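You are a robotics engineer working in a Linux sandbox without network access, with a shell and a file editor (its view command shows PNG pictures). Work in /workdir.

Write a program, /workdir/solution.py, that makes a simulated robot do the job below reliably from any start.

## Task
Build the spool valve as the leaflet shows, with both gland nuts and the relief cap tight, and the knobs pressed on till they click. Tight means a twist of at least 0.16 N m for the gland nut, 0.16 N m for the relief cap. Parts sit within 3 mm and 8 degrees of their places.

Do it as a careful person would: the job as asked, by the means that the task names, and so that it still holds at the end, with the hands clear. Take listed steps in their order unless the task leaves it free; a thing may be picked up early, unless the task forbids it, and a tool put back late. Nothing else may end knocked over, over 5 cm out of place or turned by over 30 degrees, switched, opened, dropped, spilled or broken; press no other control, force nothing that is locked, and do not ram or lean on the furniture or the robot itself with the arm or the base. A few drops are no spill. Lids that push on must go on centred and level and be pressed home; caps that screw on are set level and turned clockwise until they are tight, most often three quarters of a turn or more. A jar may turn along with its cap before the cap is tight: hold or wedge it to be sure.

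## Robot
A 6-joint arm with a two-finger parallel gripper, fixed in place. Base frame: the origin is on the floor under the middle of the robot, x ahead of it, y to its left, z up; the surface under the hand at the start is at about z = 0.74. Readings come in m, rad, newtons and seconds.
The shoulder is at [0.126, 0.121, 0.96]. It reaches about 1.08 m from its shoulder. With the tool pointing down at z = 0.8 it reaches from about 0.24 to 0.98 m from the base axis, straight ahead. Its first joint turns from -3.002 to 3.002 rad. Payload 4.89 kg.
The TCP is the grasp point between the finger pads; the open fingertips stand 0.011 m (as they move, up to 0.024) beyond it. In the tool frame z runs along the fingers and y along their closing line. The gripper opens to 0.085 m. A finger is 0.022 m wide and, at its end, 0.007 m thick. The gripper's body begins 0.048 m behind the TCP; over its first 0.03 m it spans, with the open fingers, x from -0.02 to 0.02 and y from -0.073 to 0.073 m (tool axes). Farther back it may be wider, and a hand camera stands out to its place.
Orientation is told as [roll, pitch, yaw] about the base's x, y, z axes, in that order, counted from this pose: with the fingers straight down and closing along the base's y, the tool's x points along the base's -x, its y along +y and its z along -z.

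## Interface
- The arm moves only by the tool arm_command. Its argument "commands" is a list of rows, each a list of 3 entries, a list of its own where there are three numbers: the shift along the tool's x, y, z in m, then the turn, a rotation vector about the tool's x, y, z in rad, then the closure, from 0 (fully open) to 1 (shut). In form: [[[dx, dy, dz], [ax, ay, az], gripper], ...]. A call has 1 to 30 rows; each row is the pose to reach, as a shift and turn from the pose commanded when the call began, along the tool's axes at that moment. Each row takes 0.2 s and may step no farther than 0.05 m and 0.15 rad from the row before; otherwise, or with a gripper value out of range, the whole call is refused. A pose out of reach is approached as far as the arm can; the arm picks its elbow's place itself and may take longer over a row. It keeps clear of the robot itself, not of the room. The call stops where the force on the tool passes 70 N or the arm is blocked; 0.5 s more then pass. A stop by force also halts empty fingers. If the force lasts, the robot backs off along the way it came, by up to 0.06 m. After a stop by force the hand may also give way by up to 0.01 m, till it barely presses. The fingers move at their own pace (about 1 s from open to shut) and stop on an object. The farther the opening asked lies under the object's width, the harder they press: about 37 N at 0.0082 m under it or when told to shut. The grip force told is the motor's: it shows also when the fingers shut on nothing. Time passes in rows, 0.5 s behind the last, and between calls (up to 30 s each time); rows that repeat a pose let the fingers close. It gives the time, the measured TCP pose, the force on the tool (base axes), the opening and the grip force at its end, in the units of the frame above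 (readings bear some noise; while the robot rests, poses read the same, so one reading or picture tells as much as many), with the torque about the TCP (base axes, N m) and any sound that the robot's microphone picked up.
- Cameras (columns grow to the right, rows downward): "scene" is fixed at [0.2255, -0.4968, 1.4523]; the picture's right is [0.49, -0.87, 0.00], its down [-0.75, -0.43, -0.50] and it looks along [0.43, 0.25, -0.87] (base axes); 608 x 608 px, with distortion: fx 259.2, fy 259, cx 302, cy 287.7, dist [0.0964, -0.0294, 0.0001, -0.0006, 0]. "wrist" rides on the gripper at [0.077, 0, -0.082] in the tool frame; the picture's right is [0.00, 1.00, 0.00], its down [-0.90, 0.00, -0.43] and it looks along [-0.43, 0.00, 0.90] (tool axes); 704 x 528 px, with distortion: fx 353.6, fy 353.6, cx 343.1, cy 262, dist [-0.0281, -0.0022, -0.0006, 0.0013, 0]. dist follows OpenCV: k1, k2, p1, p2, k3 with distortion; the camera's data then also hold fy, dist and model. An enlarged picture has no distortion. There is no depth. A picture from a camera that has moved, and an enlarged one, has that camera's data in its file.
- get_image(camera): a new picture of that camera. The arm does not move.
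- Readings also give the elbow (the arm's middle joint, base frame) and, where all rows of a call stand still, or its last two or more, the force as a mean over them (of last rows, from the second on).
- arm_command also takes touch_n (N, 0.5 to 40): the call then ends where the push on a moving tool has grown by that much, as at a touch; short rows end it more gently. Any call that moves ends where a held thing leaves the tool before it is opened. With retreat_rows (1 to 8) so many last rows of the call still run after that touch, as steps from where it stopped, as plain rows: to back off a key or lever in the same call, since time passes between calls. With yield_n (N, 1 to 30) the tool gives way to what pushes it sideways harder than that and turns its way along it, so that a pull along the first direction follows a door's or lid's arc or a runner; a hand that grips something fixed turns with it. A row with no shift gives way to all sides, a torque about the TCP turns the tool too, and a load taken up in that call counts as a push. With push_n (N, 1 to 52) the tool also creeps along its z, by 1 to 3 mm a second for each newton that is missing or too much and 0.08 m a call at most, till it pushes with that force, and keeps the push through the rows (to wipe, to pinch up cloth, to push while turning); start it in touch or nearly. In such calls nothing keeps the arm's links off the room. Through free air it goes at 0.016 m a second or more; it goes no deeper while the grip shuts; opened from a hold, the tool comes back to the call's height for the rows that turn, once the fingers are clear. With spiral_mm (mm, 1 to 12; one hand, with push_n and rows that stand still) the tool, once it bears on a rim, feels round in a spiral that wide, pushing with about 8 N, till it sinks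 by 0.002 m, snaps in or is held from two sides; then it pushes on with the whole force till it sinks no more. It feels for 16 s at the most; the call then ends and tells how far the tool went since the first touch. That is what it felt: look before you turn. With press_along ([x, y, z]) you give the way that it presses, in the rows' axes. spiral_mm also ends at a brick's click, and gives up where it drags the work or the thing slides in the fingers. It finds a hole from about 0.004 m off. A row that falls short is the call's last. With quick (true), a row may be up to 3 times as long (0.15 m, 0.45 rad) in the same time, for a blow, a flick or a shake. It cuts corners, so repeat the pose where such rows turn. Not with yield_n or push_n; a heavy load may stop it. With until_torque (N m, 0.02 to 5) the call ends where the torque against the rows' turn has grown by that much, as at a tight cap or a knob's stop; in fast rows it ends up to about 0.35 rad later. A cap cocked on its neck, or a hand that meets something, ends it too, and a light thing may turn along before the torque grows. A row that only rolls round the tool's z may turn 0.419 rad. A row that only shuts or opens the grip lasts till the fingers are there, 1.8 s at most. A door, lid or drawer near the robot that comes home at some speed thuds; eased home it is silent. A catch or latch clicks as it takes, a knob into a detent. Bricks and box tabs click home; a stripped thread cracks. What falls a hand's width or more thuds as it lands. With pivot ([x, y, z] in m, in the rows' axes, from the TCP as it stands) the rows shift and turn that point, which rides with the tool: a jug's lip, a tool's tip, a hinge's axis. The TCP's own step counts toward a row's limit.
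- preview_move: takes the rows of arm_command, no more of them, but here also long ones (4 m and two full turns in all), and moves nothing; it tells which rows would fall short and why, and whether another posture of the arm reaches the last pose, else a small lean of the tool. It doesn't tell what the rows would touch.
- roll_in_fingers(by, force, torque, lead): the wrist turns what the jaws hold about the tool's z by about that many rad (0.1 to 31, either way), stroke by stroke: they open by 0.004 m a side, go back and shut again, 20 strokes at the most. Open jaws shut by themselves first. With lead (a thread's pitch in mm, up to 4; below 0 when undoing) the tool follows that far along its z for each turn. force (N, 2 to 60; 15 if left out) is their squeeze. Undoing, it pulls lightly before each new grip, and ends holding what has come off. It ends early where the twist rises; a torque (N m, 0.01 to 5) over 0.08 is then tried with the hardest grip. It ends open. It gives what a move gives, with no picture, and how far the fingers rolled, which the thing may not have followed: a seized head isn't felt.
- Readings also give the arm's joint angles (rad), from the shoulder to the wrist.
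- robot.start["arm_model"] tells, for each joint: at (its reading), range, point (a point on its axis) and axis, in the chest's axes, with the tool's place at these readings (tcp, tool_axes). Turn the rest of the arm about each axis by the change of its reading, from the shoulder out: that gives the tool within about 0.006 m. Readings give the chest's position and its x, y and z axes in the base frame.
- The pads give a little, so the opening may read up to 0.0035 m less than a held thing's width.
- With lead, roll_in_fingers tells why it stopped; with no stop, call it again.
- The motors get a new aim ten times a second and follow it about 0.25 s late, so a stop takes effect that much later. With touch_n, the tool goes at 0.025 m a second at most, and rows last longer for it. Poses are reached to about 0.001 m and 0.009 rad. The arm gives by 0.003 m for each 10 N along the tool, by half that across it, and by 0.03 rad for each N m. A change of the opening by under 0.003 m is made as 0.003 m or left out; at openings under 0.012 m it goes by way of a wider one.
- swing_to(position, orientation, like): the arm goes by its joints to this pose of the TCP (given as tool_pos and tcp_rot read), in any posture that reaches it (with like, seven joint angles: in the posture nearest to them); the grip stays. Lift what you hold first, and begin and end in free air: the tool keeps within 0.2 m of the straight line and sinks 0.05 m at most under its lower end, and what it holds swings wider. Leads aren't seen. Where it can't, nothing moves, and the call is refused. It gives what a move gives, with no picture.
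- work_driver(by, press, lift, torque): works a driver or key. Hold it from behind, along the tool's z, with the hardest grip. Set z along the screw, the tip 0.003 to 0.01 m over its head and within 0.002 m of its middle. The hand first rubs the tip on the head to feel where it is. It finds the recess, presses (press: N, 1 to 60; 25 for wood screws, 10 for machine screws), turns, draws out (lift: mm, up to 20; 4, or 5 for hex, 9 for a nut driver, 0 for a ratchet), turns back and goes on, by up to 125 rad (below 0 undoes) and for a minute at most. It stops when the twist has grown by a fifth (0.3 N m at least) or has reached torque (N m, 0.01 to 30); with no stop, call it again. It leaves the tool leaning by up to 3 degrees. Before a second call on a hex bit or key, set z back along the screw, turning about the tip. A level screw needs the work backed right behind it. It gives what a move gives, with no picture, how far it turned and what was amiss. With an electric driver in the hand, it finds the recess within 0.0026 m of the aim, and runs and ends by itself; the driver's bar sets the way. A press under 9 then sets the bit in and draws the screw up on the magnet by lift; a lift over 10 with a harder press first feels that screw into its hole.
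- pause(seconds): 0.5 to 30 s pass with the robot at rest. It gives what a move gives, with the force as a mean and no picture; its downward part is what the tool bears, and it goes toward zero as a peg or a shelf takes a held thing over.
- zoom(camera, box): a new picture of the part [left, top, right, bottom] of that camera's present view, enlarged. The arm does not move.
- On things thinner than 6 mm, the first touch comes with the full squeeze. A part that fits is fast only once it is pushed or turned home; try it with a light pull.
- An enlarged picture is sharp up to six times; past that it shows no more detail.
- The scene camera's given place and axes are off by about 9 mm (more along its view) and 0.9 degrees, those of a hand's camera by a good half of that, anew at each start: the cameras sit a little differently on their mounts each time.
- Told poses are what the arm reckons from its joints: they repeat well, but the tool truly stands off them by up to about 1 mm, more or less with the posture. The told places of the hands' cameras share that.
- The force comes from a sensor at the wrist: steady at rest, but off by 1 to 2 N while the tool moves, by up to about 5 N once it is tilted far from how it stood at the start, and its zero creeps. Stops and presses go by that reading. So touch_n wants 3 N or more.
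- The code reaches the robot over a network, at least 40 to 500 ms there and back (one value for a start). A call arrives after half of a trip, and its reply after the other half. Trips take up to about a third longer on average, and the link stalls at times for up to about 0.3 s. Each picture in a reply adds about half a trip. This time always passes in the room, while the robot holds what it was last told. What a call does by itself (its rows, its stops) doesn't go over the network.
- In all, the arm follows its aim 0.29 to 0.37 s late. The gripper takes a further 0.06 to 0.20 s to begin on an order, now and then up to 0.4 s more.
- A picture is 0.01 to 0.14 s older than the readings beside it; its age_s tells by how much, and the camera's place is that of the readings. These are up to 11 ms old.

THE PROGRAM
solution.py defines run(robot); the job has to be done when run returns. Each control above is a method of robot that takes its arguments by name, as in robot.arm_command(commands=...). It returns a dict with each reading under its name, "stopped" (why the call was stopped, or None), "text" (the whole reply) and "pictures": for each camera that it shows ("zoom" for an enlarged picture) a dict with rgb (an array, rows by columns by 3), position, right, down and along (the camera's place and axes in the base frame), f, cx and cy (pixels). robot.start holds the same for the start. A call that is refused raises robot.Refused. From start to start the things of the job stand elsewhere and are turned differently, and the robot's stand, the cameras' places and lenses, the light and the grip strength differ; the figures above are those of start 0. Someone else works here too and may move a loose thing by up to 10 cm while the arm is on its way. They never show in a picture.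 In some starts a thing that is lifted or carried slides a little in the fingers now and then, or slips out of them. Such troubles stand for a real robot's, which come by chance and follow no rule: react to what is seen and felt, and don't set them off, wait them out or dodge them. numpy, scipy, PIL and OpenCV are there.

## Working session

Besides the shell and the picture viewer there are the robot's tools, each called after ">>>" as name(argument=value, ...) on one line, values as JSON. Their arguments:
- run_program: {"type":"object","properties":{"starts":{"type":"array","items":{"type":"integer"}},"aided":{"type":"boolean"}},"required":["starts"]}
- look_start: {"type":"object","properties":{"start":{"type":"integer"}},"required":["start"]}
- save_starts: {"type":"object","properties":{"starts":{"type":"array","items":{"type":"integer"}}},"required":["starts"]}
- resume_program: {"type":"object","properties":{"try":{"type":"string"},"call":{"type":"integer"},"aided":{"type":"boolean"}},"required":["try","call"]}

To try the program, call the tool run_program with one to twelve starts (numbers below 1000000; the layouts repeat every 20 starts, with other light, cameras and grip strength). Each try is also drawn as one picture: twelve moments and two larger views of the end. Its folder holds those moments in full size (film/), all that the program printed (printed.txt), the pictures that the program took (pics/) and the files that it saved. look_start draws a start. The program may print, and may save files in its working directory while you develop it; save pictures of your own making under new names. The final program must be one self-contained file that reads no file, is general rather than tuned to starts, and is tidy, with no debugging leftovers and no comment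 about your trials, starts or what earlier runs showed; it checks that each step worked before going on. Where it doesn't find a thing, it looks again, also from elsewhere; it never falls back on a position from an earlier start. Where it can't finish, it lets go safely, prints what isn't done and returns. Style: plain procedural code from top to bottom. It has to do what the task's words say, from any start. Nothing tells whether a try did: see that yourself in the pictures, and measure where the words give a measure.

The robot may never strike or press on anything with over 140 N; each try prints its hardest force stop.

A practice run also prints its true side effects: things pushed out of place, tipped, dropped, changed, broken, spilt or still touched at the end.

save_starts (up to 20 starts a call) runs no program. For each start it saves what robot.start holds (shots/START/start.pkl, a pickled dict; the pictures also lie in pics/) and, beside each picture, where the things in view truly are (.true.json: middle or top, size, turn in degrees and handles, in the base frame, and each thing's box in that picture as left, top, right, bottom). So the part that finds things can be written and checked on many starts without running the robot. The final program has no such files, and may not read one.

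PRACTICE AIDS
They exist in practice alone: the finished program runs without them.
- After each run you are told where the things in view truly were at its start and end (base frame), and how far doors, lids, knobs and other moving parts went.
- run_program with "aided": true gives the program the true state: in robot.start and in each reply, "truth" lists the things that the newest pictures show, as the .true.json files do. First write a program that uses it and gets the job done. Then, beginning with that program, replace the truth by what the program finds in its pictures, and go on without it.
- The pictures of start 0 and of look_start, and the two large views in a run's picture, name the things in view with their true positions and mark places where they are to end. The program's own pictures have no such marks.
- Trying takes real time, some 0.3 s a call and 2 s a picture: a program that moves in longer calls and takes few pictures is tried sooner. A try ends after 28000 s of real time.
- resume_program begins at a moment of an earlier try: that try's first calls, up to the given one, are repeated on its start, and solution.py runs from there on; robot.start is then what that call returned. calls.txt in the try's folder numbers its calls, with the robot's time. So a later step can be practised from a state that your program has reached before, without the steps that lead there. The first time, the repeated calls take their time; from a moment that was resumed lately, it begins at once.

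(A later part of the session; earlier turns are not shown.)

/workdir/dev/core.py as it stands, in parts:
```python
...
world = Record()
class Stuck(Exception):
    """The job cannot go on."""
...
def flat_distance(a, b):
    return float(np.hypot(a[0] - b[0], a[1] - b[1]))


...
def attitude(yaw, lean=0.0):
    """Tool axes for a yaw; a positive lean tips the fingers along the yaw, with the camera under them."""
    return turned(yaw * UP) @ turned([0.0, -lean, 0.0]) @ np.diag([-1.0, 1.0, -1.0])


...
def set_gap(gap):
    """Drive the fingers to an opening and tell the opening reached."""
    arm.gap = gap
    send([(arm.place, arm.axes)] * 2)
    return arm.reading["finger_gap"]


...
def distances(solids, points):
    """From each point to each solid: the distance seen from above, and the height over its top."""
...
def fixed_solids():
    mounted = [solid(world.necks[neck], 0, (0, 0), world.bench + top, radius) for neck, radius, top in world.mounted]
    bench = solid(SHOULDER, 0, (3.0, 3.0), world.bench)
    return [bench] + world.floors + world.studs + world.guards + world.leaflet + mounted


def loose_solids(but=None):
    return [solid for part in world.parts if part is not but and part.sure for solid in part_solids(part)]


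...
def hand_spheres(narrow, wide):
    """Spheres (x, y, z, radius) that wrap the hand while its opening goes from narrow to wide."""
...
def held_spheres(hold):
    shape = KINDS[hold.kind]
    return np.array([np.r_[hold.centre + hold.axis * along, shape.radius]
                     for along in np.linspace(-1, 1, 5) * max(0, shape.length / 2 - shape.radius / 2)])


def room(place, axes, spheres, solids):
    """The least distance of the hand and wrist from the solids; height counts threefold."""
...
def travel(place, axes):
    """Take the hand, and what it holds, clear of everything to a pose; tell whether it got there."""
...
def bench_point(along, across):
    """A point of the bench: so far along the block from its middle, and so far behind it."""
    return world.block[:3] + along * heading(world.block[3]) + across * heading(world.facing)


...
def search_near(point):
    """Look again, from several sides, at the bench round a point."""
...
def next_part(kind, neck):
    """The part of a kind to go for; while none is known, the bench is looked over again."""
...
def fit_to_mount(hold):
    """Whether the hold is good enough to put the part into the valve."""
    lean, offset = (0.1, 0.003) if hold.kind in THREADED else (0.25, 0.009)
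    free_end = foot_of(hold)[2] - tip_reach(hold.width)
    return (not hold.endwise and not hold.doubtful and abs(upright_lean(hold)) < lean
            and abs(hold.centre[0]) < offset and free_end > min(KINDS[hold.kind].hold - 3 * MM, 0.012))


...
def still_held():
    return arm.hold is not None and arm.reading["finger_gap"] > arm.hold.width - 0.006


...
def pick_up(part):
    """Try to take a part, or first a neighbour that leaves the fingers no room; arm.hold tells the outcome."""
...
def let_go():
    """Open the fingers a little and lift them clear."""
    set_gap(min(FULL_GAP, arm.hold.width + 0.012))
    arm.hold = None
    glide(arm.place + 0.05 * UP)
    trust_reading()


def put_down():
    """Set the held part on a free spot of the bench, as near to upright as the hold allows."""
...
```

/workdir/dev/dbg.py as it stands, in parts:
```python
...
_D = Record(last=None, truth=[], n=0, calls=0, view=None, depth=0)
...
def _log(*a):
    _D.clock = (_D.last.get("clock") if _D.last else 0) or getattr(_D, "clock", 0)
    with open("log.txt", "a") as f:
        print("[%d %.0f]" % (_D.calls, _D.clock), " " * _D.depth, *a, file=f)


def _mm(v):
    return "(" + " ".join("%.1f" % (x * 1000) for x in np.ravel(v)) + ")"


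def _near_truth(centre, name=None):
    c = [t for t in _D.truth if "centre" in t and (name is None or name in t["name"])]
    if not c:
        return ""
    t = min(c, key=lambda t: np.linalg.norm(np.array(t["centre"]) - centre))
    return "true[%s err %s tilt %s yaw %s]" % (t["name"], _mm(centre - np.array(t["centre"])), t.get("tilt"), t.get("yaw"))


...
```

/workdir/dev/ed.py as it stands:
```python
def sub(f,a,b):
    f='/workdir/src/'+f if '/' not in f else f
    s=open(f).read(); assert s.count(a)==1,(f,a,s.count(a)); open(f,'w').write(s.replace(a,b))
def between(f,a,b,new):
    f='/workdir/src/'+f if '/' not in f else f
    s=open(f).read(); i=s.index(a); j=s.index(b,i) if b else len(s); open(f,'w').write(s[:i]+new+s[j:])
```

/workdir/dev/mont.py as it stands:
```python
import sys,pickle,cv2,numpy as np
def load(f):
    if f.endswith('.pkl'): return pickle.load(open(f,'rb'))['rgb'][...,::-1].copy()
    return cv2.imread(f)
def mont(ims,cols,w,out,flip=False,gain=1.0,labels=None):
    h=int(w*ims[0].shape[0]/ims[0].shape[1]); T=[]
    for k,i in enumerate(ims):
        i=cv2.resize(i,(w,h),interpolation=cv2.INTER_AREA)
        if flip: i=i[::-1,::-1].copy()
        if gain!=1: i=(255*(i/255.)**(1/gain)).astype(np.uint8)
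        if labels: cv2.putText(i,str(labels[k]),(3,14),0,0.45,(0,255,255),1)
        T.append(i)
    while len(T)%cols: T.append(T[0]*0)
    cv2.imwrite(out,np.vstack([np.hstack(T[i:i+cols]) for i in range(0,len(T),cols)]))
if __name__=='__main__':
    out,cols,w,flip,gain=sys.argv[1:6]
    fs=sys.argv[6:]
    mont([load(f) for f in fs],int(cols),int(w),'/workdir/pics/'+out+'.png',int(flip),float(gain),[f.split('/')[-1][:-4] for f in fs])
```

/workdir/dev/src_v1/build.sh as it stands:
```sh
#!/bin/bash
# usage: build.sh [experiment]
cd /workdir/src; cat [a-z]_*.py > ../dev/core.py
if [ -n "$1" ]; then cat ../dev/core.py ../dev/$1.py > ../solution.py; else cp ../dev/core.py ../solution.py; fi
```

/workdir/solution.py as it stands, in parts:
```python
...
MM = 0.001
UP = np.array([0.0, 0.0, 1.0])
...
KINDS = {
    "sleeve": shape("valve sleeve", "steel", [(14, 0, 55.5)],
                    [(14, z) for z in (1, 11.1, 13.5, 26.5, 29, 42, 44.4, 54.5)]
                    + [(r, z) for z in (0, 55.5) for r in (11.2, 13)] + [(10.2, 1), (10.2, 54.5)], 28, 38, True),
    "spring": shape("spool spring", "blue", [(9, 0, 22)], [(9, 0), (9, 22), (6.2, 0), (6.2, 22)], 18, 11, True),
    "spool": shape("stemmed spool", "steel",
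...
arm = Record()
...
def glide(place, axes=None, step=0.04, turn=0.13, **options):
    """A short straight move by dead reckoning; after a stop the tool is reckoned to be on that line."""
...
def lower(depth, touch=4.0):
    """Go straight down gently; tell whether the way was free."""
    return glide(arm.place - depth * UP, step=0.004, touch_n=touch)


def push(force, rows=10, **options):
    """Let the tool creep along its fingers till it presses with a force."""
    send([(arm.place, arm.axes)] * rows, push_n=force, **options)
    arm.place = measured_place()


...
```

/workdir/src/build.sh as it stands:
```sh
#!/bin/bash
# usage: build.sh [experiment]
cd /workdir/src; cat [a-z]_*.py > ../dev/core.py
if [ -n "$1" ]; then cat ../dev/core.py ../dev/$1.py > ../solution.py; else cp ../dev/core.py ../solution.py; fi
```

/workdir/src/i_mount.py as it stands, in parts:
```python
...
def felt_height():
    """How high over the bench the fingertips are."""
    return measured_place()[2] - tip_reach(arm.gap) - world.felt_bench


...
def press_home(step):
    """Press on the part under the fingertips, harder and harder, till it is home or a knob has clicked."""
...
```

```bash
cd /workdir/dev; python3 - <<'EOF'
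from ed import *
between('i_mount.py','def press_home(step):','def seen_in_bore','''def press_home(step):
    """Press on the part under the fingertips, harder and harder, till it is down and a knob has clicked."""
    def is_down():
        return felt_height() < step.home + KINDS[step.kind].length + (0.0 if step.kind == "knob" else MM)

    for force in (15, 26, 36, 45, 52):
        if is_down() and (arm.clicked or step.kind != "knob"):
            return True
        push(force)
        glide(arm.place + 0.022 * UP)
        lower(0.04)
    return is_down() or arm.clicked


''')
EOF
../src/build.sh dbg; cat > lg.sh <<'EOF'
#!/bin/bash
# usage: lg.sh RUN  -> events of all starts
for d in /workdir/runs/$1_start*; do echo "== ${d##*/} $(tail -1 $d/log.txt | cut -d' ' -f1-2)"; grep -E '!!|SURVEY [1-9]' $d/log.txt | grep -v -E "HEARD (snap|thud)|NOT PICKED|enter -> !! NO F.* gap (3[0-9]|[0-9])\.[0-9] foot 1[0-9][0-9]" | sed -E 's/stopped in row [0-9]+: //; s/; the commanded pose is now the measured one//; s/ +/ /g' | cut -c1-${2:-130}; done
EOF
chmod +x lg.sh; python3 -c "import ast;ast.parse(open('/workdir/solution.py').read())"
```

```text
(no output)
```

>>> run_program(starts=[14,15,16,17,18,19,21,27,31,23], aided=true)

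```text
start 14: the program ran to its end; ended at 1153 s after 623 calls; force stops 0; side effects: none; picture: runs/022_start14/film.png
truly, at the start (base frame, m): valve sleeve middle [0.785, 0.056, 0.776], turned 157.0 degrees; spool spring middle [0.584, 0.466, 0.751], turned 89.0 degrees; stemmed spool middle [0.741, 0.378, 0.779], turned -61.0 degrees; valve sleeve middle [0.527, 0.505, 0.768], turned 89.0 degrees; spool spring middle [0.692, 0.41, 0.751], turned 32.0 degrees; stemmed spool middle [0.692, 0.47, 0.779], turned 61.0 degrees; steel ball middle [0.53, 0.263, 0.748], turned -41.0 degrees; relief spring middle [0.713, 0.258, 0.75], turned 80.0 degrees; bronze plunger middle [0.773, 0.181, 0.748], turned -18.0 degrees; gland nut middle [0.862, -0.11, 0.747], turned -118.0 degrees; spool knob middle [0.935, 0.137, 0.753], turned 129.0 degrees; gland nut middle [0.838, 0.266, 0.747], turned -70.0 degrees; spool knob middle [0.817, -0.202, 0.753], turned -1.0 degrees; relief cap middle [0.864, 0.12, 0.752], turned -26.0 degrees; spool board middle [0.562, 0.357, 0.746], turned -45.0 degrees; relief board middle [0.875, -0.019, 0.746], turned -45.0 degrees
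truly, at the end (base frame, m): stemmed spool middle [0.67, 0.2, 0.823], turned -61.0 degrees; bronze plunger middle [0.766, 0.104, 0.816], turned -123.0 degrees; gland nut middle [0.718, 0.152, 0.818], turned -113.0 degrees; spool knob middle [0.67, 0.2, 0.864], turned 130.0 degrees; gland nut middle [0.67, 0.2, 0.818], turned -59.0 degrees; spool knob middle [0.718, 0.152, 0.864], turned 1.0 degrees; relief cap middle [0.766, 0.104, 0.822], turned -16.0 degrees; relief board middle [0.875, -0.019, 0.746], turned -45.0 degrees; leaflet middle [0.979, 0.367, 0.873], turned -47.0 degrees; spool board middle [0.562, 0.357, 0.746], turned -45.0 degrees
The valve is built.

start 15: the program ran to its end; ended at 951 s after 527 calls; force stops 0; side effects: none; picture: runs/022_start15/film.png
truly, at the start (base frame, m): valve sleeve middle [0.633, -0.169, 0.768], turned 67.0 degrees; spool spring middle [0.835, -0.304, 0.751], turned 27.0 degrees; stemmed spool middle [0.67, -0.198, 0.779], turned -33.0 degrees; valve sleeve middle [0.684, -0.416, 0.768], turned -31.0 degrees; spool spring middle [0.599, -0.207, 0.751], turned -150.0 degrees; stemmed spool middle [0.787, -0.378, 0.779], turned -174.0 degrees; steel ball middle [0.427, -0.242, 0.748], turned 21.0 degrees; relief spring middle [0.615, -0.54, 0.75], turned 50.0 degrees; bronze plunger middle [0.252, -0.408, 0.748], turned -167.0 degrees; gland nut middle [0.416, -0.659, 0.747], turned -49.0 degrees; spool knob middle [0.201, -0.506, 0.753], turned 108.0 degrees; gland nut middle [0.5, -0.566, 0.747], turned -34.0 degrees; spool knob middle [0.479, -0.695, 0.753], turned -178.0 degrees; relief cap middle [0.392, -0.413, 0.752], turned 95.0 degrees; spool board middle [0.746, -0.244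, 0.746], turned -135.0 degrees
truly, at the end (base frame, m): bronze plunger middle [0.493, -0.447, 0.816], turned -169.0 degrees; gland nut middle [0.541, -0.399, 0.818], turned -41.0 degrees; spool knob middle [0.541, -0.4, 0.864], turned 108.0 degrees; gland nut middle [0.589, -0.351, 0.818], turned -26.0 degrees; spool knob middle [0.589, -0.352, 0.864], turned -178.0 degrees; relief cap middle [0.493, -0.447, 0.822], turned 101.0 degrees; relief board middle [0.37, -0.556, 0.746], turned -135.0 degrees; leaflet middle [0.722, -0.673, 0.873], turned -132.0 degrees; spool board middle [0.746, -0.244, 0.746], turned -135.0 degrees
The valve is built.

start 16: the program ran to its end; ended at 1165 s after 571 calls; force stops 0; side effects: none; picture: runs/022_start16/film.png
truly, at the start (base frame, m): valve sleeve middle [0.577, -0.452, 0.768], turned 167.0 degrees; spool spring middle [0.535, -0.393, 0.751], turned -35.0 degrees; stemmed spool middle [0.66, -0.374, 0.779], turned 30.0 degrees; valve sleeve middle [0.678, -0.294, 0.768], turned -52.0 degrees; spool spring middle [0.599, -0.402, 0.751], turned 16.0 degrees; stemmed spool middle [1.013, -0.381, 0.779], turned 101.0 degrees; steel ball middle [0.693, -0.628, 0.748], turned 110.0 degrees; relief spring middle [0.303, -0.548, 0.75], turned -48.0 degrees; bronze plunger middle [0.762, -0.549, 0.748], turned -107.0 degrees; gland nut middle [0.845, -0.492, 0.747], turned -33.0 degrees; spool knob middle [0.549, -0.883, 0.753], turned -38.0 degrees; gland nut middle [0.62, -0.62, 0.747], turned 73.0 degrees; spool knob middle [0.394, -0.793, 0.753], turned 159.0 degrees; relief cap middle [0.523, -0.704, 0.752], turned 103.0 degrees; spool board middle [0.888, -0.314, 0.746], turned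 -135.0 degrees
truly, at the end (base frame, m): stemmed spool middle [0.731, -0.422, 0.823], turned -150.0 degrees; stemmed spool middle [0.683, -0.47, 0.823], turned 0.0 degrees; bronze plunger middle [0.634, -0.518, 0.816], turned -102.0 degrees; gland nut middle [0.731, -0.422, 0.818], turned 97.0 degrees; spool knob middle [0.731, -0.422, 0.864], turned 95.0 degrees; gland nut middle [0.683, -0.47, 0.818], turned -102.0 degrees; spool knob middle [0.683, -0.47, 0.864], turned -13.0 degrees; relief cap middle [0.634, -0.518, 0.822], turned 108.0 degrees; relief board middle [0.511, -0.627, 0.746], turned -135.0 degrees; leaflet middle [0.887, -0.686, 0.873], turned -132.0 degrees; spool board middle [0.888, -0.314, 0.746], turned -135.0 degrees
The valve is built.

start 17: the program ran to its end; ended at 1045 s after 563 calls; force stops 0; side effects: none; picture: runs/022_start17/film.png
truly, at the start (base frame, m): valve sleeve middle [0.68, -0.55, 0.768], turned -108.0 degrees; spool spring middle [0.913, -0.435, 0.751], turned -93.0 degrees; stemmed spool middle [0.764, -0.518, 0.779], turned -14.0 degrees; valve sleeve middle [0.577, -0.377, 0.768], turned -146.0 degrees; spool spring middle [0.873, -0.399, 0.751], turned 3.0 degrees; stemmed spool middle [0.697, -0.156, 0.779], turned 94.0 degrees; steel ball middle [0.401, -0.521, 0.748], turned -125.0 degrees; relief spring middle [0.354, -0.512, 0.75], turned -8.0 degrees; bronze plunger middle [0.425, -0.47, 0.748], turned -105.0 degrees; gland nut middle [0.395, -0.412, 0.747], turned -7.0 degrees; spool knob middle [0.286, -0.748, 0.753], turned -28.0 degrees; gland nut middle [0.529, -0.801, 0.747], turned 30.0 degrees; spool knob middle [0.582, -0.617, 0.753], turned -81.0 degrees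; relief cap middle [0.444, -0.369, 0.752], turned -42.0 degrees
truly, at the end (base frame, m): stemmed spool middle [0.695, -0.386, 0.823], turned 168.0 degrees; stemmed spool middle [0.647, -0.435, 0.823], turned -86.0 degrees; bronze plunger middle [0.599, -0.483, 0.816], turned -104.0 degrees; gland nut middle [0.695, -0.387, 0.818], turned -180.0 degrees; spool knob middle [0.647, -0.435, 0.864], turned 152.0 degrees; gland nut middle [0.647, -0.435, 0.818], turned -7.0 degrees; spool knob middle [0.695, -0.386, 0.864], turned 99.0 degrees; relief cap middle [0.599, -0.483, 0.822], turned -80.0 degrees; relief board middle [0.476, -0.592, 0.746], turned -135.0 degrees; leaflet middle [0.892, -0.659, 0.873], turned -139.0 degrees; spool board middle [0.852, -0.279, 0.746], turned -135.0 degrees
The valve is built.

start 18: the program ran to its end; ended at 1062 s after 544 calls; force stops 0; side effects: none; picture: runs/022_start18/film.png
truly, at the start (base frame, m): valve sleeve middle [0.714, -0.373, 0.768], turned 51.0 degrees; spool spring middle [0.777, -0.431, 0.751], turned -170.0 degrees; stemmed spool middle [0.646, -0.288, 0.779], turned -36.0 degrees; valve sleeve middle [0.696, -0.137, 0.768], turned -77.0 degrees; spool spring middle [0.614, -0.518, 0.751], turned -139.0 degrees; stemmed spool middle [0.626, -0.127, 0.779], turned 35.0 degrees; steel ball middle [0.472, -0.393, 0.748], turned 164.0 degrees; relief spring middle [0.375, -0.778, 0.75], turned -119.0 degrees; bronze plunger middle [0.349, -0.498, 0.748], turned 74.0 degrees; gland nut middle [0.52, -0.635, 0.747], turned 69.0 degrees; spool knob middle [0.475, -0.763, 0.753], turned -96.0 degrees; gland nut middle [0.671, -0.536, 0.747], turned -127.0 degrees; spool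 knob middle [0.568, -0.59, 0.753], turned -70.0 degrees; relief cap middle [0.422, -0.454, 0.752], turned -104.0 degrees
truly, at the end (base frame, m): bronze plunger middle [0.528, -0.483, 0.816], turned 79.0 degrees; gland nut middle [0.576, -0.435, 0.818], turned 74.0 degrees; spool knob middle [0.576, -0.435, 0.864], turned -155.0 degrees; gland nut middle [0.624, -0.387, 0.818], turned -121.0 degrees; spool knob middle [0.625, -0.387, 0.864], turned -70.0 degrees; relief cap middle [0.528, -0.483, 0.822], turned -96.0 degrees; relief board middle [0.405, -0.592, 0.746], turned -135.0 degrees; leaflet middle [0.865, -0.63, 0.873], turned -134.0 degrees
The valve is built.

start 19: the program ran to its end; ended at 1131 s after 559 calls; force stops 0; side effects: none; picture: runs/022_start19/film.png
truly, at the start (base frame, m): valve sleeve middle [0.799, -0.177, 0.768], turned 71.0 degrees; spool spring middle [0.603, -0.248, 0.751], turned 5.0 degrees; stemmed spool middle [0.709, -0.18, 0.779], turned -37.0 degrees; valve sleeve middle [0.525, -0.391, 0.768], turned 24.0 degrees; spool spring middle [0.74, -0.248, 0.751], turned 122.0 degrees; stemmed spool middle [0.754, -0.389, 0.787], turned -21.0 degrees; steel ball middle [0.613, -0.346, 0.748], turned 102.0 degrees; relief spring middle [0.401, -0.372, 0.75], turned 22.0 degrees; bronze plunger middle [0.548, -0.313, 0.748], turned -135.0 degrees; gland nut middle [0.566, -0.822, 0.747], turned 74.0 degrees; spool knob middle [0.298, -0.609, 0.753], turned 109.0 degrees; gland nut middle [0.399, -0.799, 0.747], turned 80.0 degrees; spool knob middle [0.527, -0.693, 0.753], turned -128.0 degrees; relief cap middle [0.347, -0.755, 0.752], turned 7.0 degrees
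truly, at the end (base frame, m): bronze plunger middle [0.599, -0.483, 0.816], turned -135.0 degrees; gland nut middle [0.695, -0.387, 0.818], turned -158.0 degrees; spool knob middle [0.647, -0.435, 0.864], turned -64.0 degrees; gland nut middle [0.647, -0.435, 0.818], turned -95.0 degrees; spool knob middle [0.695, -0.387, 0.864], turned 53.0 degrees; relief cap middle [0.599, -0.483, 0.822], turned 14.0 degrees; relief board middle [0.476, -0.592, 0.746], turned -135.0 degrees; leaflet middle [0.894, -0.632, 0.873], turned -136.0 degrees; spool board middle [0.852, -0.279, 0.746], turned -135.0 degrees
The valve is built.

start 21: the program ran to its end; ended at 1374 s after 622 calls; force stops 0; side effects: none; picture: runs/022_start21/film.png
truly, at the start (base frame, m): valve sleeve middle [0.754, -0.472, 0.768], turned -104.0 degrees; spool spring middle [0.75, -0.362, 0.749], turned -135.0 degrees; stemmed spool middle [0.702, -0.227, 0.75], turned 131.0 degrees; valve sleeve middle [0.565, -0.324, 0.754], turned 45.0 degrees; spool spring middle [0.708, -0.4, 0.749], turned 43.0 degrees; stemmed spool middle [0.849, -0.398, 0.779], turned 106.0 degrees; steel ball middle [0.172, -0.607, 0.748], turned -97.0 degrees; relief spring middle [0.454, -0.748, 0.75], turned 2.0 degrees; bronze plunger middle [0.453, -0.34, 0.748], turned -68.0 degrees; gland nut middle [0.683, -0.519, 0.747], turned 13.0 degrees; spool knob middle [0.539, -0.57, 0.753], turned 120.0 degrees; gland nut middle [0.415, -0.431, 0.747], turned 34.0 degrees; spool knob middle [0.437, -0.672, 0.753], turned 16.0 degrees; relief cap middle [0.507, -0.83, 0.752], turned 3.0 degrees
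truly, at the end (base frame, m): bronze plunger middle [0.564, -0.448, 0.816], turned -67.0 degrees; gland nut middle [0.66, -0.351, 0.818], turned -162.0 degrees; spool knob middle [0.66, -0.351, 0.864], turned -60.0 degrees; gland nut middle [0.612, -0.399, 0.818], turned -140.0 degrees; spool knob middle [0.612, -0.399, 0.864], turned -168.0 degrees; relief cap middle [0.564, -0.447, 0.822], turned -59.0 degrees; relief board middle [0.441, -0.556, 0.746], turned -135.0 degrees; leaflet middle [0.848, -0.588, 0.873], turned -136.0 degrees; spool board middle [0.817, -0.244, 0.746], turned -135.0 degrees
The valve is built.

start 27: the program ran to its end; ended at 1081 s after 541 calls; force stops 0; side effects: none; picture: runs/022_start27/film.png
truly, at the start (base frame, m): valve sleeve middle [0.573, -0.23, 0.768], turned -98.0 degrees; spool spring middle [0.605, -0.541, 0.751], turned -58.0 degrees; stemmed spool middle [0.607, -0.309, 0.779], turned -18.0 degrees; valve sleeve middle [0.866, -0.276, 0.768], turned 162.0 degrees; spool spring middle [0.663, -0.561, 0.751], turned 37.0 degrees; stemmed spool middle [0.598, -0.468, 0.787], turned 84.0 degrees; steel ball middle [0.523, -0.666, 0.748], turned -148.0 degrees; relief spring middle [0.194, -0.565, 0.75], turned -180.0 degrees; bronze plunger middle [0.471, -0.38, 0.748], turned 61.0 degrees; gland nut middle [0.221, -0.756, 0.747], turned 115.0 degrees; spool knob middle [0.274, -0.539, 0.753], turned -28.0 degrees; gland nut middle [0.392, -0.748, 0.747], turned 55.0 degrees; spool knob middle [0.473, -0.724, 0.753], turned -53.0 degrees; relief cap middle [0.501, -0.872, 0.752], turned 130.0 degrees
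truly, at the end (base frame, m): bronze plunger middle [0.458, -0.554, 0.816], turned 53.0 degrees; gland nut middle [0.506, -0.505, 0.818], turned 123.0 degrees; spool knob middle [0.506, -0.506, 0.864], turned -29.0 degrees; gland nut middle [0.554, -0.457, 0.818], turned 64.0 degrees; spool knob middle [0.554, -0.457, 0.864], turned -56.0 degrees; relief cap middle [0.458, -0.553, 0.822], turned 61.0 degrees; relief board middle [0.335, -0.662, 0.746], turned -135.0 degrees; leaflet middle [0.734, -0.712, 0.873], turned -136.0 degrees; spool board middle [0.711, -0.35, 0.746], turned -135.0 degrees
The valve is built.

start 31: the program ran to its end; ended at 1030 s after 541 calls; force stops 0; side effects: none; picture: runs/022_start31/film.png
truly, at the start (base frame, m): valve sleeve middle [0.766, -0.555, 0.768], turned -18.0 degrees; spool spring middle [0.747, -0.215, 0.751], turned -55.0 degrees; stemmed spool middle [0.557, -0.339, 0.779], turned 24.0 degrees; valve sleeve middle [0.664, -0.518, 0.768], turned -149.0 degrees; spool spring middle [0.709, -0.287, 0.751], turned -128.0 degrees; stemmed spool middle [0.629, -0.238, 0.779], turned 175.0 degrees; steel ball middle [0.607, -0.32, 0.748], turned 54.0 degrees; relief spring middle [0.425, -0.46, 0.75], turned -166.0 degrees; bronze plunger middle [0.501, -0.383, 0.748], turned -71.0 degrees; gland nut middle [0.582, -0.612, 0.747], turned -102.0 degrees; spool knob middle [0.536, -0.71, 0.753], turned 27.0 degrees; gland nut middle [0.246, -0.673, 0.747], turned 132.0 degrees; spool knob middle [0.685, -0.591, 0.753], turned 35.0 degrees; relief cap middle [0.539, -0.427, 0.752], turned -58.0 degrees
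truly, at the end (base frame, m): bronze plunger middle [0.599, -0.483, 0.816], turned -77.0 degrees; gland nut middle [0.695, -0.387, 0.818], turned 85.0 degrees; spool knob middle [0.647, -0.435, 0.864], turned -152.0 degrees; gland nut middle [0.647, -0.435, 0.818], turned -43.0 degrees; spool knob middle [0.695, -0.386, 0.864], turned -145.0 degrees; relief cap middle [0.599, -0.483, 0.822], turned -125.0 degrees; relief board middle [0.476, -0.592, 0.746], turned -135.0 degrees; leaflet middle [0.859, -0.679, 0.873], turned -133.0 degrees
The valve is built.

start 23: the program ran to its end; ended at 1144 s after 619 calls; force stops 0; side effects: none; picture: runs/022_start23/film.png
truly, at the start (base frame, m): valve sleeve middle [0.709, -0.246, 0.768], turned -104.0 degrees; spool spring middle [0.684, -0.19, 0.751], turned 171.0 degrees; stemmed spool middle [0.849, -0.095, 0.779], turned 124.0 degrees; valve sleeve middle [0.813, -0.432, 0.754], turned 64.0 degrees; spool spring middle [0.882, -0.45, 0.751], turned -61.0 degrees; stemmed spool middle [0.765, -0.461, 0.779], turned -165.0 degrees; steel ball middle [0.841, -0.515, 0.748], turned 92.0 degrees; bronze plunger middle [0.691, -0.538, 0.748], turned -48.0 degrees; gland nut middle [0.45, -0.298, 0.747], turned -169.0 degrees; spool knob middle [0.49, -0.395, 0.753], turned -135.0 degrees; gland nut middle [0.553, -0.646, 0.747], turned 107.0 degrees; spool knob middle [0.397, -0.712, 0.753], turned -91.0 degrees; relief cap middle [0.547, -0.34, 0.752], turned -116.0 degrees; relief board middle [0.511, -0.556, 0.746], turned -135.0 degrees
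truly, at the end (base frame, m): bronze plunger middle [0.635, -0.448, 0.816], turned -55.0 degrees; gland nut middle [0.73, -0.351, 0.818], turned -164.0 degrees; spool knob middle [0.73, -0.351, 0.864], turned -136.0 degrees; gland nut middle [0.682, -0.4, 0.818], turned 114.0 degrees; spool knob middle [0.682, -0.399, 0.864], turned -91.0 degrees; relief cap middle [0.634, -0.448, 0.822], turned -113.0 degrees; relief board middle [0.511, -0.556, 0.746], turned -135.0 degrees; leaflet middle [0.946, -0.618, 0.873], turned -138.0 degrees
The valve is built.
```

```bash
cd /workdir; dev/lg.sh 022; echo; grep -h -E "spiral" runs/02[12]*/log.txt | wc -l;  grep -E "spiral" runs/02[12]*/log.txt | grep -v "it sank" | sed -E 's/runs\///; s/log.txt//; s/\{.*\}//; s/ +/ /g' | cut -c1-150
```

```text
== 022_start14 [623 1153]
[111 251] !! STOP the held thing left the tool [0.6917, 0.4091, 0.8262] [0.1, 0.6, -0.2]
[182 370] !! STOP the held thing left the tool [0.7249, 0.2911, 0.9154] [-0.1, 0.2, -0.4]
[182 370] enter -> !! NO F [-0.1 0.2 -0.4] T -0.03 gap 3.9 foot 96.3
[498 929] close plunger (772.5 178.8 748.3) ax [0.56 0.83 0. ] s=0.60 rival 0.56 moved (-0.6 -0.4 0.0) !! TURNED true[bronze plung
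[501 929] close plunger (773.3 179.3 748.3) ax [0. 0. 1.] s=0.77 rival 0.65 moved (0.8 0.6 0.0) !! TURNED true[bronze plunger err 
[508 929] note plunger (5.0 -0.0 24.5) lean -0.000 d (0.0 0.0 0.0) 0.000 seen-off (-0.0 0.5 -0.0) s=0.07 !! DOUBT true[bronze plun
== 022_start15 [527 951]
== 022_start16 [571 1165]
== 022_start17 [563 1045]
== 022_start18 [544 1062]
== 022_start19 [559 1131]
== 022_start21 [622 1374]
== 022_start23 [619 1144]
[437 802] note relief spring (5.0 0.0 24.5) lean -0.180 d (0.0 0.0 0.0) 0.000 seen-off (-1.8 0.6 -1.5) s=0.09 !! DOUBT 
[439 819] !! STOP the held thing left the tool [0.6923, -0.4583, 0.9335] [1.4, 1.0, 0.0]
[439 819] put !! NOT PUT
[514 947] close cap (546.2 -339.2 752.5) ax [0. 0. 1.] s=0.58 rival 0.50 moved (-1.0 3.2 0.0) !! TURNED true[relief cap err (-0.8 
== 022_start27 [541 1081]
== 022_start31 [541 1029]

64
021_start10/:[73 187] push (6,) F [ 4.4 0.5 -1.6] T 0.01 gap 27.9 moved (0.9 -0.3 10.5) 
021_start12/:[200 406] push (6,) F [ 4.1 -9.5 4.8] T 0.00 gap 12.0 moved (0.3 -2.3 32.6) 
021_start12/:[489 941] push (6,) F [ 1.7 -2.9 3.3] T -0.03 gap 16.0 moved (0.7 -0.1 8.3) 
021_start6/:[75 190] push (6,) F [ 4.3 -5.8 0.4] T -0.02 gap 27.6 moved (0.8 0.1 9.7) 
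022_start14/:[79 198] push (6,) F [ 7.9 2.6 -0.3] T -0.02 gap 27.7 moved (0.6 -0.5 36.5) 
022_start17/:[155 324] push (6,) F [ 3. -12.1 4.3] T -0.02 gap 11.6 moved (-0.4 2.2 31.7) 
022_start18/:[464 901] push (6,) F [ 0.5 -0.8 8.7] T 0.01 gap 31.9 moved (0.1 -0.2 1.1) 
022_start21/:[542 1206] push (6,) F [-1.9 -1.7 4.3] T -0.01 gap 31.7 moved (1.3 -0.1 0.5) 
022_start23/:[116 270] push (6,) F [12.8 4.6 2.6] T 0.02 gap 28.1 moved (0.5 -0.5 37.8) 
022_start31/:[74 188] push (6,) F [-1.9 -6.8 3.5] T 0.01 gap 28.0 moved (0.3 0.2 38.3) 
```

```bash
cd /workdir; sed -n '/MOUNT plunger/,/MOUNT cap/p' runs/022_start14/log.txt | sed -E 's/ +/ /g' | cut -c1-200; echo; sed -n '/MOUNT relief/,/MOUNT plunger/p' runs/022_start23/log.txt | sed -E 's/ +/ /g'| cut -c1-200; sed -n '/MOUNT cap/,$p' runs/022_start23/log.txt | sed -E 's/ +/ /g'| cut -c1-200|head; python3 dev/mont.py m 4 440 0 1.3 runs/022_start14/v498* runs/022_start14/v501* runs/022_start14/v508* runs/022_start23/v43[0-7]* runs/022_start23/v514*
```

```text
[495 929] MOUNT plunger 2
[495 929] pick plunger (773.1 179.2 748.3) ax [0. 0. 1.] s=0.76
[495 929] grasp cost 1.53 tilt 0.0 lean -0.00 yaw 1.05 width 16 open 30 space 65.8 cpu 0.4
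[498 929] close plunger (772.5 178.8 748.3) ax [0.56 0.83 0. ] s=0.60 rival 0.56 moved (-0.6 -0.4 0.0) !! TURNED true[bronze plunger err (-0.5 -2.2 0.3) tilt 0 yaw -18.0]
[498 929] grasp cost 4.25 tilt 1.6 lean 0.50 yaw -2.16 width 16 open 30 space 63.6 cpu 0.2
[501 929] close plunger (773.3 179.3 748.3) ax [0. 0. 1.] s=0.77 rival 0.65 moved (0.8 0.6 0.0) !! TURNED true[bronze plunger err (0.3 -1.7 0.3) tilt 0 yaw -18.0]
[501 929] grasp cost 1.52 tilt 0.0 lean -0.00 yaw 1.05 width 16 open 30 space 65.7 cpu 0.4
[504 929] close plunger (772.9 179.2 748.3) ax [0. 0. 1.] s=0.54 rival 0.56 moved (-0.3 -0.1 0.0) true[bronze plunger err (-0.1 -1.8 0.3) tilt 0 yaw -18.0]
[504 929] grasp cost 1.23 tilt 0.0 lean -0.00 yaw 1.05 width 16 open 30 space 65.9 cpu 0.4
[508 929] note plunger (5.0 -0.0 24.5) lean -0.000 d (0.0 0.0 0.0) 0.000 seen-off (-0.0 0.5 -0.0) s=0.07 !! DOUBT true[bronze plunger err (-1.0 -1.8 0.7) tilt 0 yaw -18.0]
[511 968] touch (24.0) F [ 0.5 -0.1 0.2] T 0.02 gap 15.7 z 32.8
[514 972] put plunger (830.5 207.1 748.3) ax [0. 0. 1.] s=0.70
[514 972] pick plunger (830.5 207.1 748.3) ax [0. 0. 1.] s=0.70
[514 972] grasp cost 0.01 tilt 0.0 lean -0.00 yaw 0.26 width 16 open 30 space 51.6 cpu 0.6
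[516 972] close plunger (830.7 207.1 748.3) ax [0. 0. 1.] s=0.68 rival 0.50 moved (0.2 -0.0 0.0) true[bronze plunger err (-1.3 -0.9 0.3) tilt 0 yaw -63.0]
[516 972] grasp cost 0.01 tilt 0.0 lean -0.00 yaw 0.26 width 16 open 30 space 51.5 cpu 0.6
[520 972] note plunger (0.0 0.0 24.5) lean -0.000 d (0.0 0.0 0.0) 0.000 seen-off (-1.1 0.0 1.5) s=0.72 true[bronze plunger err (-0.7 -0.8 0.9) tilt 0 yaw -63.0]
[523 972] check plunger (-0.0 0.0 24.4) lean -0.001 d (-0.0 0.0 -0.0) -0.001 seen-off (-1.1 0.0 1.5) s=0.75 true[bronze plunger err (-1.0 -0.6 0.6) tilt 0 yaw -123.0]
[525 986] touch (12.7) F [ 0.2 0.3 -0.1] T -0.01 gap 15.7 z 109.8
[526 992] push (6,) {'rows': 3, 'spiral_mm': 3} F [1.1 0.9 0.3] T -0.01 gap 15.7 moved (0.7 -0.4 8.3) it sank and bears again, or is h
[526 992] enter -> True F [1.1 0.9 0.3] T -0.01 gap 15.7 foot 69.1
[532 1000] touch (18.0) F [0.7 0.4 0. ] T 0.00 gap 0.0 z 107.3
[532 1000] feel plunger 67.1 home 68.0
[532 1000] home -> True 67.1
[533 1002] MOUNT cap 2

[431 802] MOUNT relief spring 2
[431 802] pick relief spring (685.8 -452.1 758.5) ax [0. 0. 1.] s=0.73
[431 802] grasp cost 7.07 tilt 0.0 lean -0.18 yaw -0.78 width 16 open 30 space 51.1 cpu 0.1
[433 802] close relief spring (685.4 -451.8 758.5) ax [0. 0. 1.] s=0.70 rival 0.34 moved (-0.4 0.3 0.0) true[relief spring err (-0.6 0.2 0.5) tilt 0 yaw -19.0]
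[433 802] grasp cost 6.79 tilt 0.0 lean -0.18 yaw -0.78 width 16 open 30 space 51.5 cpu 0.1
[437 802] note relief spring (5.0 0.0 24.5) lean -0.180 d (0.0 0.0 0.0) 0.000 seen-off (-1.8 0.6 -1.5) s=0.09 !! DOUBT 
[439 819] !! STOP stopped in row 3: the held thing left the tool; the commanded pose is now the measured one [0.6923, -0.4583, 0.9335] [1.4, 1.0, 0.0]
[439 819] put !! NOT PUT
[442 825] SEARCH near (691.9 -457.9 933.2)
[453 825] parts (cpu 2): plunger (691 -537 749) 0.74; relief spring (704 -470 749)L 0.65; cap (547 -342 753)INV 0.46
[453 825] pick relief spring (704.1 -470.2 748.5) ax [-0.71 0.7 0. ] s=0.65
[453 825] grasp cost 3.36 tilt 1.6 lean -0.00 yaw -0.78 width 16 open 30 space 35.0 cpu 0.1
[456 825] close relief spring (703.9 -469.8 748.5) ax [-0.71 0.71 0. ] s=0.70 rival 0.35 moved (-0.2 0.4 0.0) true[relief spring err (-1.1 0.2 0.5) tilt 90 yaw 45.0]
[456 825] grasp cost 3.16 tilt 1.6 lean -0.00 yaw -0.79 width 16 open 30 space 35.4 cpu 0.1
[462 863] touch (24.0) F [1.4 1.4 1. ] T 0.01 gap 15.1 z 27.2
[465 868] put relief spring (653.0 -258.3 748.5) ax [-0.92 0.4 0. ] s=0.70
[465 868] pick relief spring (653.0 -258.3 748.5) ax [-0.92 0.4 0. ] s=0.70
[465 868] grasp cost 1.07 tilt 0.0 lean -0.80 yaw 2.73 width 16 open 30 space 59.6 cpu 0.2
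[468 868] close relief spring (652.3 -260.9 748.5) ax [-0.92 0.4 0. ] s=0.60 rival 0.27 moved (-0.7 -2.7 0.0) true[relief spring err (-0.7 0.1 0.5) tilt 90 yaw 66.0]
[468 868] grasp cost 0.77 tilt 0.0 lean -0.80 yaw 2.73 width 16 open 30 space 57.2 cpu 0.2
[475 892] touch (24.0) F [1.1 0.6 1.4] T -0.11 gap 15.6 z 28.4
[478 896] put relief spring (653.0 -258.3 750.5) ax [0. 0. 1.] s=0.70
[478 896] pick relief spring (653.0 -258.3 750.5) ax [0. 0. 1.] s=0.70
[478 896] grasp cost 0.31 tilt 0.0 lean -0.00 yaw -0.52 width 16 open 30 space 90.8 cpu 0.7
[480 896] close relief spring (653.6 -258.3 750.5) ax [0. 0. 1.] s=0.82 rival 0.35 moved (0.6 -0.0 0.0) true[relief spring err (-0.4 0.7 0.5) tilt 179 yaw -51.0]
[480 896] grasp cost 0.00 tilt 0.0 lean -0.00 yaw -0.52 width 16 open 30 space 91.3 cpu 0.7
[484 896] note relief spring (0.0 0.0 24.5) lean -0.000 d (0.0 0.0 0.0) 0.000 seen-off (-2.4 0.1 3.4) s=0.75 true[relief spring err (-1.1 -0.1 0.2) tilt 180 yaw -51.0]
[488 896] check relief spring (0.0 0.0 24.4) lean 0.004 d (0.0 0.0 -0.0) 0.004 seen-off (-2.3 0.1 3.4) s=0.74 true[relief spring err (-0.1 0.9 0.3) tilt 179 yaw -156.0]
[490 917] enter -> True F [1.2 1.3 0.4] T 0.01 gap 15.1 foot 68.2
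[494 917] bore relief spring True
[494 917] MOUNT plunger 2
[512 947] MOUNT cap 2
[512 947] pick cap (547.2 -342.4 752.5) ax [ 0. 0. -1.] s=0.46
[512 947] grasp cost 0.35 tilt 1.6 lean -0.95 yaw -1.83 width 32 open 46 space 1000.0 cpu 1.1
[514 947] close cap (546.2 -339.2 752.5) ax [0. 0. 1.] s=0.58 rival 0.50 moved (-1.0 3.2 0.0) !! TURNED true[relief cap err (-0.8 0.8 0.5) tilt 0 yaw -116.0]
[514 947] grasp cost 0.30 tilt 0.0 lean -0.00 yaw -0.78 width 32 open 46 space 1000.0 cpu 0.6
[516 947] close cap (547.1 -339.1 752.5) ax [0. 0. 1.] s=0.02 rival 0.00 moved (0.9 0.1 0.0) true[relief cap err (-71.9 -32.1 0.5) tilt 0 yaw -120.0]
[516 947] SEARCH near (546.2 -339.2 752.5)
[527 947] parts (cpu 1): cap (618 -307 753) 0.70
[527 947] !! NOT PICKED F [1.1 0.8 0.5] T 0.00 gap 85.2
[527 947] pick cap (618.1 -307.2 752.5) ax [0. 0. 1.] s=0.70
```

View /workdir/pics/m.png

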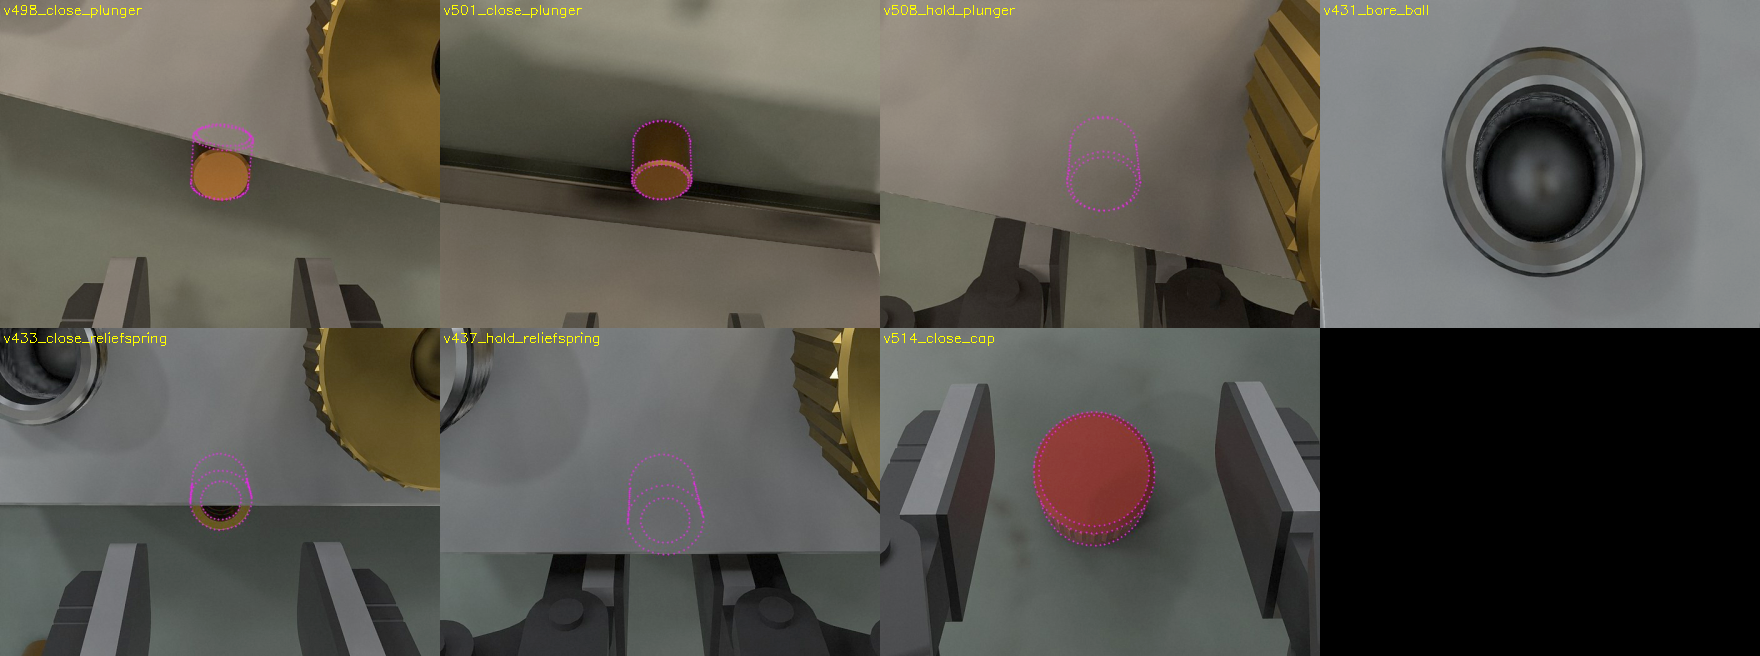

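```bash
cd /workdir/dev; cat > tumble_tail.py <<'EOF'


# ================================================================ practice only: stage awkward poses
_rng = np.random.default_rng(0)
_KINDS = ["knob", "cap", "nut", "knob", "cap", "spool", "knob", "cap", "nut", "plunger", "knob", "cap", "nut", "spool"]


def _get_ready(kind, most=14):
    for n in range(most):
        if arm.hold is None:
            known = [p for p in world.parts if p.kind == kind and p.score > 0.3]
            near = [p for p in known if p.placed or flat_distance(p.centre, _D.where) < 0.15] if _D.where is not None else []
            pick_up(min(near, key=lambda p: flat_distance(p.centre, _D.where) - p.placed) if near and n < 8 else next_part(kind, 1))
        elif not still_held():
            where = arm.place
            let_go()
            search_near(where)
        elif arm.hold.kind != kind or not fit_to_mount(arm.hold):
            put_down()
        else:
            return n
    return None


def _tumble():
    for _ in range(200):
        point = bench_point(_rng.uniform(-0.3, 0.3), _rng.uniform(-0.13, 0.13)) + _rng.uniform(0.05, 0.11) * UP
        axes = attitude(world.facing + _rng.uniform(-2, 2), _rng.uniform(-1.25, -0.6))
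        place = point - axes @ arm.hold.centre
        spheres = np.vstack([hand_spheres(0.06, 0.06), held_spheres(arm.hold)])
        if distances(world.floors[1:2], point)[0].min() > 0.015 and room(place, axes, spheres, fixed_solids() + loose_solids()) > 0.012 and travel(place, axes):
            break
    set_gap(arm.hold.width + 0.016)
    arm.hold = None
    arm.robot.pause(seconds=2)
    _D.where = point
    _log("TUMBLED at", _mm(point))
    search_near(point)


def mount(step):
    global _rng
    _rng = np.random.default_rng(int(abs(world.mount[0]) * 1e7))
    for kind in _KINDS:
        _D.where = None
        _log("TRIAL", kind)
        try:
            if _get_ready(kind) is None:
                _log("!! RESULT not had")
                continue
            _tumble()
            _log("true:", [(t["name"], t["centre"], t["tilt"]) for t in _D.truth if t["name"] == KINDS[kind].name])
            c0 = _D.calls
            n = _get_ready(kind)
            _log("RESULT", kind, "rounds", n, "calls", _D.calls - c0, _near_truth(arm.place - 0.05 * UP, KINDS[kind].name))
            if arm.hold:
                put_down()
        except Stuck as e:
            _log("!! RESULT stuck", e)
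            if arm.hold:
                let_go()
    raise Stuck("practice over")
EOF
cat > mk.sh <<'EOF'
#!/bin/bash
cd /workdir/dev; cat dbg.py $1_tail.py > _exp.py; ../src/build.sh _exp
EOF
chmod +x mk.sh; ./mk.sh tumble
```

```text
(no output)
```

>>> run_program(starts=[42,46,58], aided=true)

```text
start 42: the program ran to its end; ended at 2001 s after 868 calls; force stops 1, the hardest at 70 N; side effects: none; picture: runs/023_start42/film.png
truly, at the start (base frame, m): valve sleeve middle [0.584, 0.076, 0.754], turned -90.0 degrees; spool spring middle [0.806, 0.185, 0.751], turned 105.0 degrees; stemmed spool middle [0.805, 0.142, 0.779], turned -148.0 degrees; valve sleeve middle [0.475, 0.217, 0.768], turned 143.0 degrees; spool spring middle [0.674, 0.171, 0.759], turned -159.0 degrees; stemmed spool middle [0.571, 0.111, 0.75], turned -90.0 degrees; steel ball middle [0.567, -0.013, 0.748], turned 115.0 degrees; relief spring middle [0.602, -0.257, 0.75], turned 78.0 degrees; bronze plunger middle [0.765, 0.071, 0.748], turned -25.0 degrees; gland nut middle [0.574, -0.329, 0.747], turned -43.0 degrees; spool knob middle [0.583, -0.153, 0.753], turned 119.0 degrees; gland nut middle [0.839, 0.004, 0.747], turned -72.0 degrees; spool knob middle [0.848, -0.267, 0.753], turned -1.0 degrees; relief cap middle [0.736, -0.142, 0.752], turned 12.0 degrees
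truly, at the end (base frame, m): valve sleeve middle [0.584, 0.076, 0.754], turned -90.0 degrees; spool spring middle [0.806, 0.185, 0.751], turned 105.0 degrees; stemmed spool middle [0.584, 0.29, 0.779], turned -96.0 degrees; valve sleeve middle [0.475, 0.217, 0.768], turned 143.0 degrees; spool spring middle [0.674, 0.171, 0.759], turned -159.0 degrees; stemmed spool middle [0.545, -0.07, 0.779], turned -162.0 degrees; steel ball middle [0.528, 0.033, 0.748], turned 108.0 degrees; relief spring middle [0.597, -0.268, 0.75], turned 83.0 degrees; bronze plunger middle [0.785, -0.03, 0.748], turned 26.0 degrees; gland nut middle [0.574, -0.329, 0.747], turned -43.0 degrees; spool knob middle [0.757, -0.536, 0.753], turned 58.0 degrees; gland nut middle [0.546, -0.19, 0.747], turned -148.0 degrees; spool knob middle [0.47, 0.327, 0.753], turned 132.0 degrees; relief cap middle [0.544, 0.169, 0.752], turned 74.0 degrees; spool board middle [0.701, 0.305, 0.746], turned -90.0 degrees
Stopped: practice over.
Not done: valve sleeve in bore 1, valve sleeve in bore 2, spool spring in bore 1, spool spring in bore 2, stemmed spool in bore 1, stemmed spool in bore 2, gland nut in bore 1, gland nut in bore 2, spool knob in bore 1, spool knob in bore 2, steel ball in bore 3, relief spring in bore 3, bronze plunger in bore 3, relief cap in bore 3.

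start 46: the program ran to its end; ended at 2200 s after 834 calls; force stops 0; side effects: none; picture: runs/023_start46/film.png
truly, at the start (base frame, m): valve sleeve middle [0.858, -0.366, 0.768], turned 51.0 degrees; spool spring middle [0.738, -0.415, 0.751], turned 47.0 degrees; stemmed spool middle [0.453, -0.367, 0.779], turned -151.0 degrees; valve sleeve middle [0.899, -0.226, 0.768], turned 147.0 degrees; spool spring middle [0.659, -0.376, 0.749], turned -138.0 degrees; stemmed spool middle [0.798, -0.33, 0.779], turned 48.0 degrees; steel ball middle [0.424, -0.306, 0.748], turned -127.0 degrees; relief spring middle [0.402, -0.66, 0.75], turned -53.0 degrees; bronze plunger middle [0.227, -0.333, 0.748], turned 93.0 degrees; gland nut middle [0.37, -0.782, 0.747], turned 45.0 degrees; spool knob middle [0.228, -0.607, 0.753], turned 66.0 degrees; gland nut middle [0.662, -0.517, 0.747], turned 66.0 degrees; spool knob middle [0.41, -0.607, 0.753], turned 104.0 degrees; relief cap middle [0.491, -0.659, 0.752], turned 178.0 degrees; relief board middle [0.37, -0.556, 0.746], turned -135.0 degrees; spool board middle [0.746, -0.244, 0.746], turned -135.0 degrees
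truly, at the end (base frame, m): valve sleeve middle [0.858, -0.366, 0.768], turned 51.0 degrees; spool spring middle [0.738, -0.415, 0.751], turned 47.0 degrees; stemmed spool middle [0.681, -0.196, 0.753], turned 134.0 degrees; valve sleeve middle [0.899, -0.226, 0.768], turned 147.0 degrees; spool spring middle [0.659, -0.376, 0.749], turned -138.0 degrees; stemmed spool middle [0.569, -0.204, 0.779], turned -158.0 degrees; steel ball middle [0.424, -0.306, 0.748], turned -127.0 degrees; relief spring middle [0.402, -0.66, 0.75], turned -53.0 degrees; bronze plunger middle [0.598, -0.512, 0.748], turned 9.0 degrees; gland nut middle [0.399, -0.373, 0.747], turned 112.0 degrees; spool knob middle [0.257, -0.514, 0.753], turned 87.0 degrees; gland nut middle [0.654, -0.173, 0.747], turned 144.0 degrees; spool knob middle [0.431, -0.635, 0.753], turned -18.0 degrees; relief cap middle [0.541, -0.568, 0.752], turned 96.0 degrees; spool board middle [0.746, -0.244, 0.746], turned -135.0 degrees
Stopped: practice over.
Not done: valve sleeve in bore 1, valve sleeve in bore 2, spool spring in bore 1, spool spring in bore 2, stemmed spool in bore 1, stemmed spool in bore 2, gland nut in bore 1, gland nut in bore 2, spool knob in bore 1, spool knob in bore 2, steel ball in bore 3, relief spring in bore 3, bronze plunger in bore 3, relief cap in bore 3.

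start 58: the program ran to its end; ended at 2490 s after 1086 calls; force stops 0; side effects: sv knob1 on the floor; picture: runs/023_start58/film.png
truly, at the start (base frame, m): valve sleeve middle [0.714, -0.373, 0.768], turned 51.0 degrees; spool spring middle [0.778, -0.431, 0.751], turned -170.0 degrees; stemmed spool middle [0.646, -0.287, 0.779], turned -36.0 degrees; valve sleeve middle [0.696, -0.136, 0.768], turned -77.0 degrees; spool spring middle [0.614, -0.517, 0.751], turned -139.0 degrees; stemmed spool middle [0.626, -0.127, 0.779], turned 35.0 degrees; steel ball middle [0.473, -0.393, 0.748], turned 164.0 degrees; relief spring middle [0.376, -0.778, 0.75], turned -119.0 degrees; bronze plunger middle [0.349, -0.498, 0.748], turned 74.0 degrees; gland nut middle [0.52, -0.635, 0.747], turned 69.0 degrees; spool knob middle [0.475, -0.763, 0.753], turned -96.0 degrees; gland nut middle [0.671, -0.535, 0.747], turned -127.0 degrees; spool knob middle [0.568, -0.589, 0.753], turned -70.0 degrees; relief cap middle [0.422, -0.454, 0.752], turned -104.0 degrees; relief board middle [0.405, -0.592, 0.746], turned -135.0 degrees
truly, at the end (base frame, m): 
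Stopped: practice over.
Not done: valve sleeve in bore 1, valve sleeve in bore 2, spool spring in bore 1, spool spring in bore 2, stemmed spool in bore 1, stemmed spool in bore 2, gland nut in bore 1, gland nut in bore 2, spool knob in bore 1, spool knob in bore 2, steel ball in bore 3, relief spring in bore 3, bronze plunger in bore 3, relief cap in bore 3.
```

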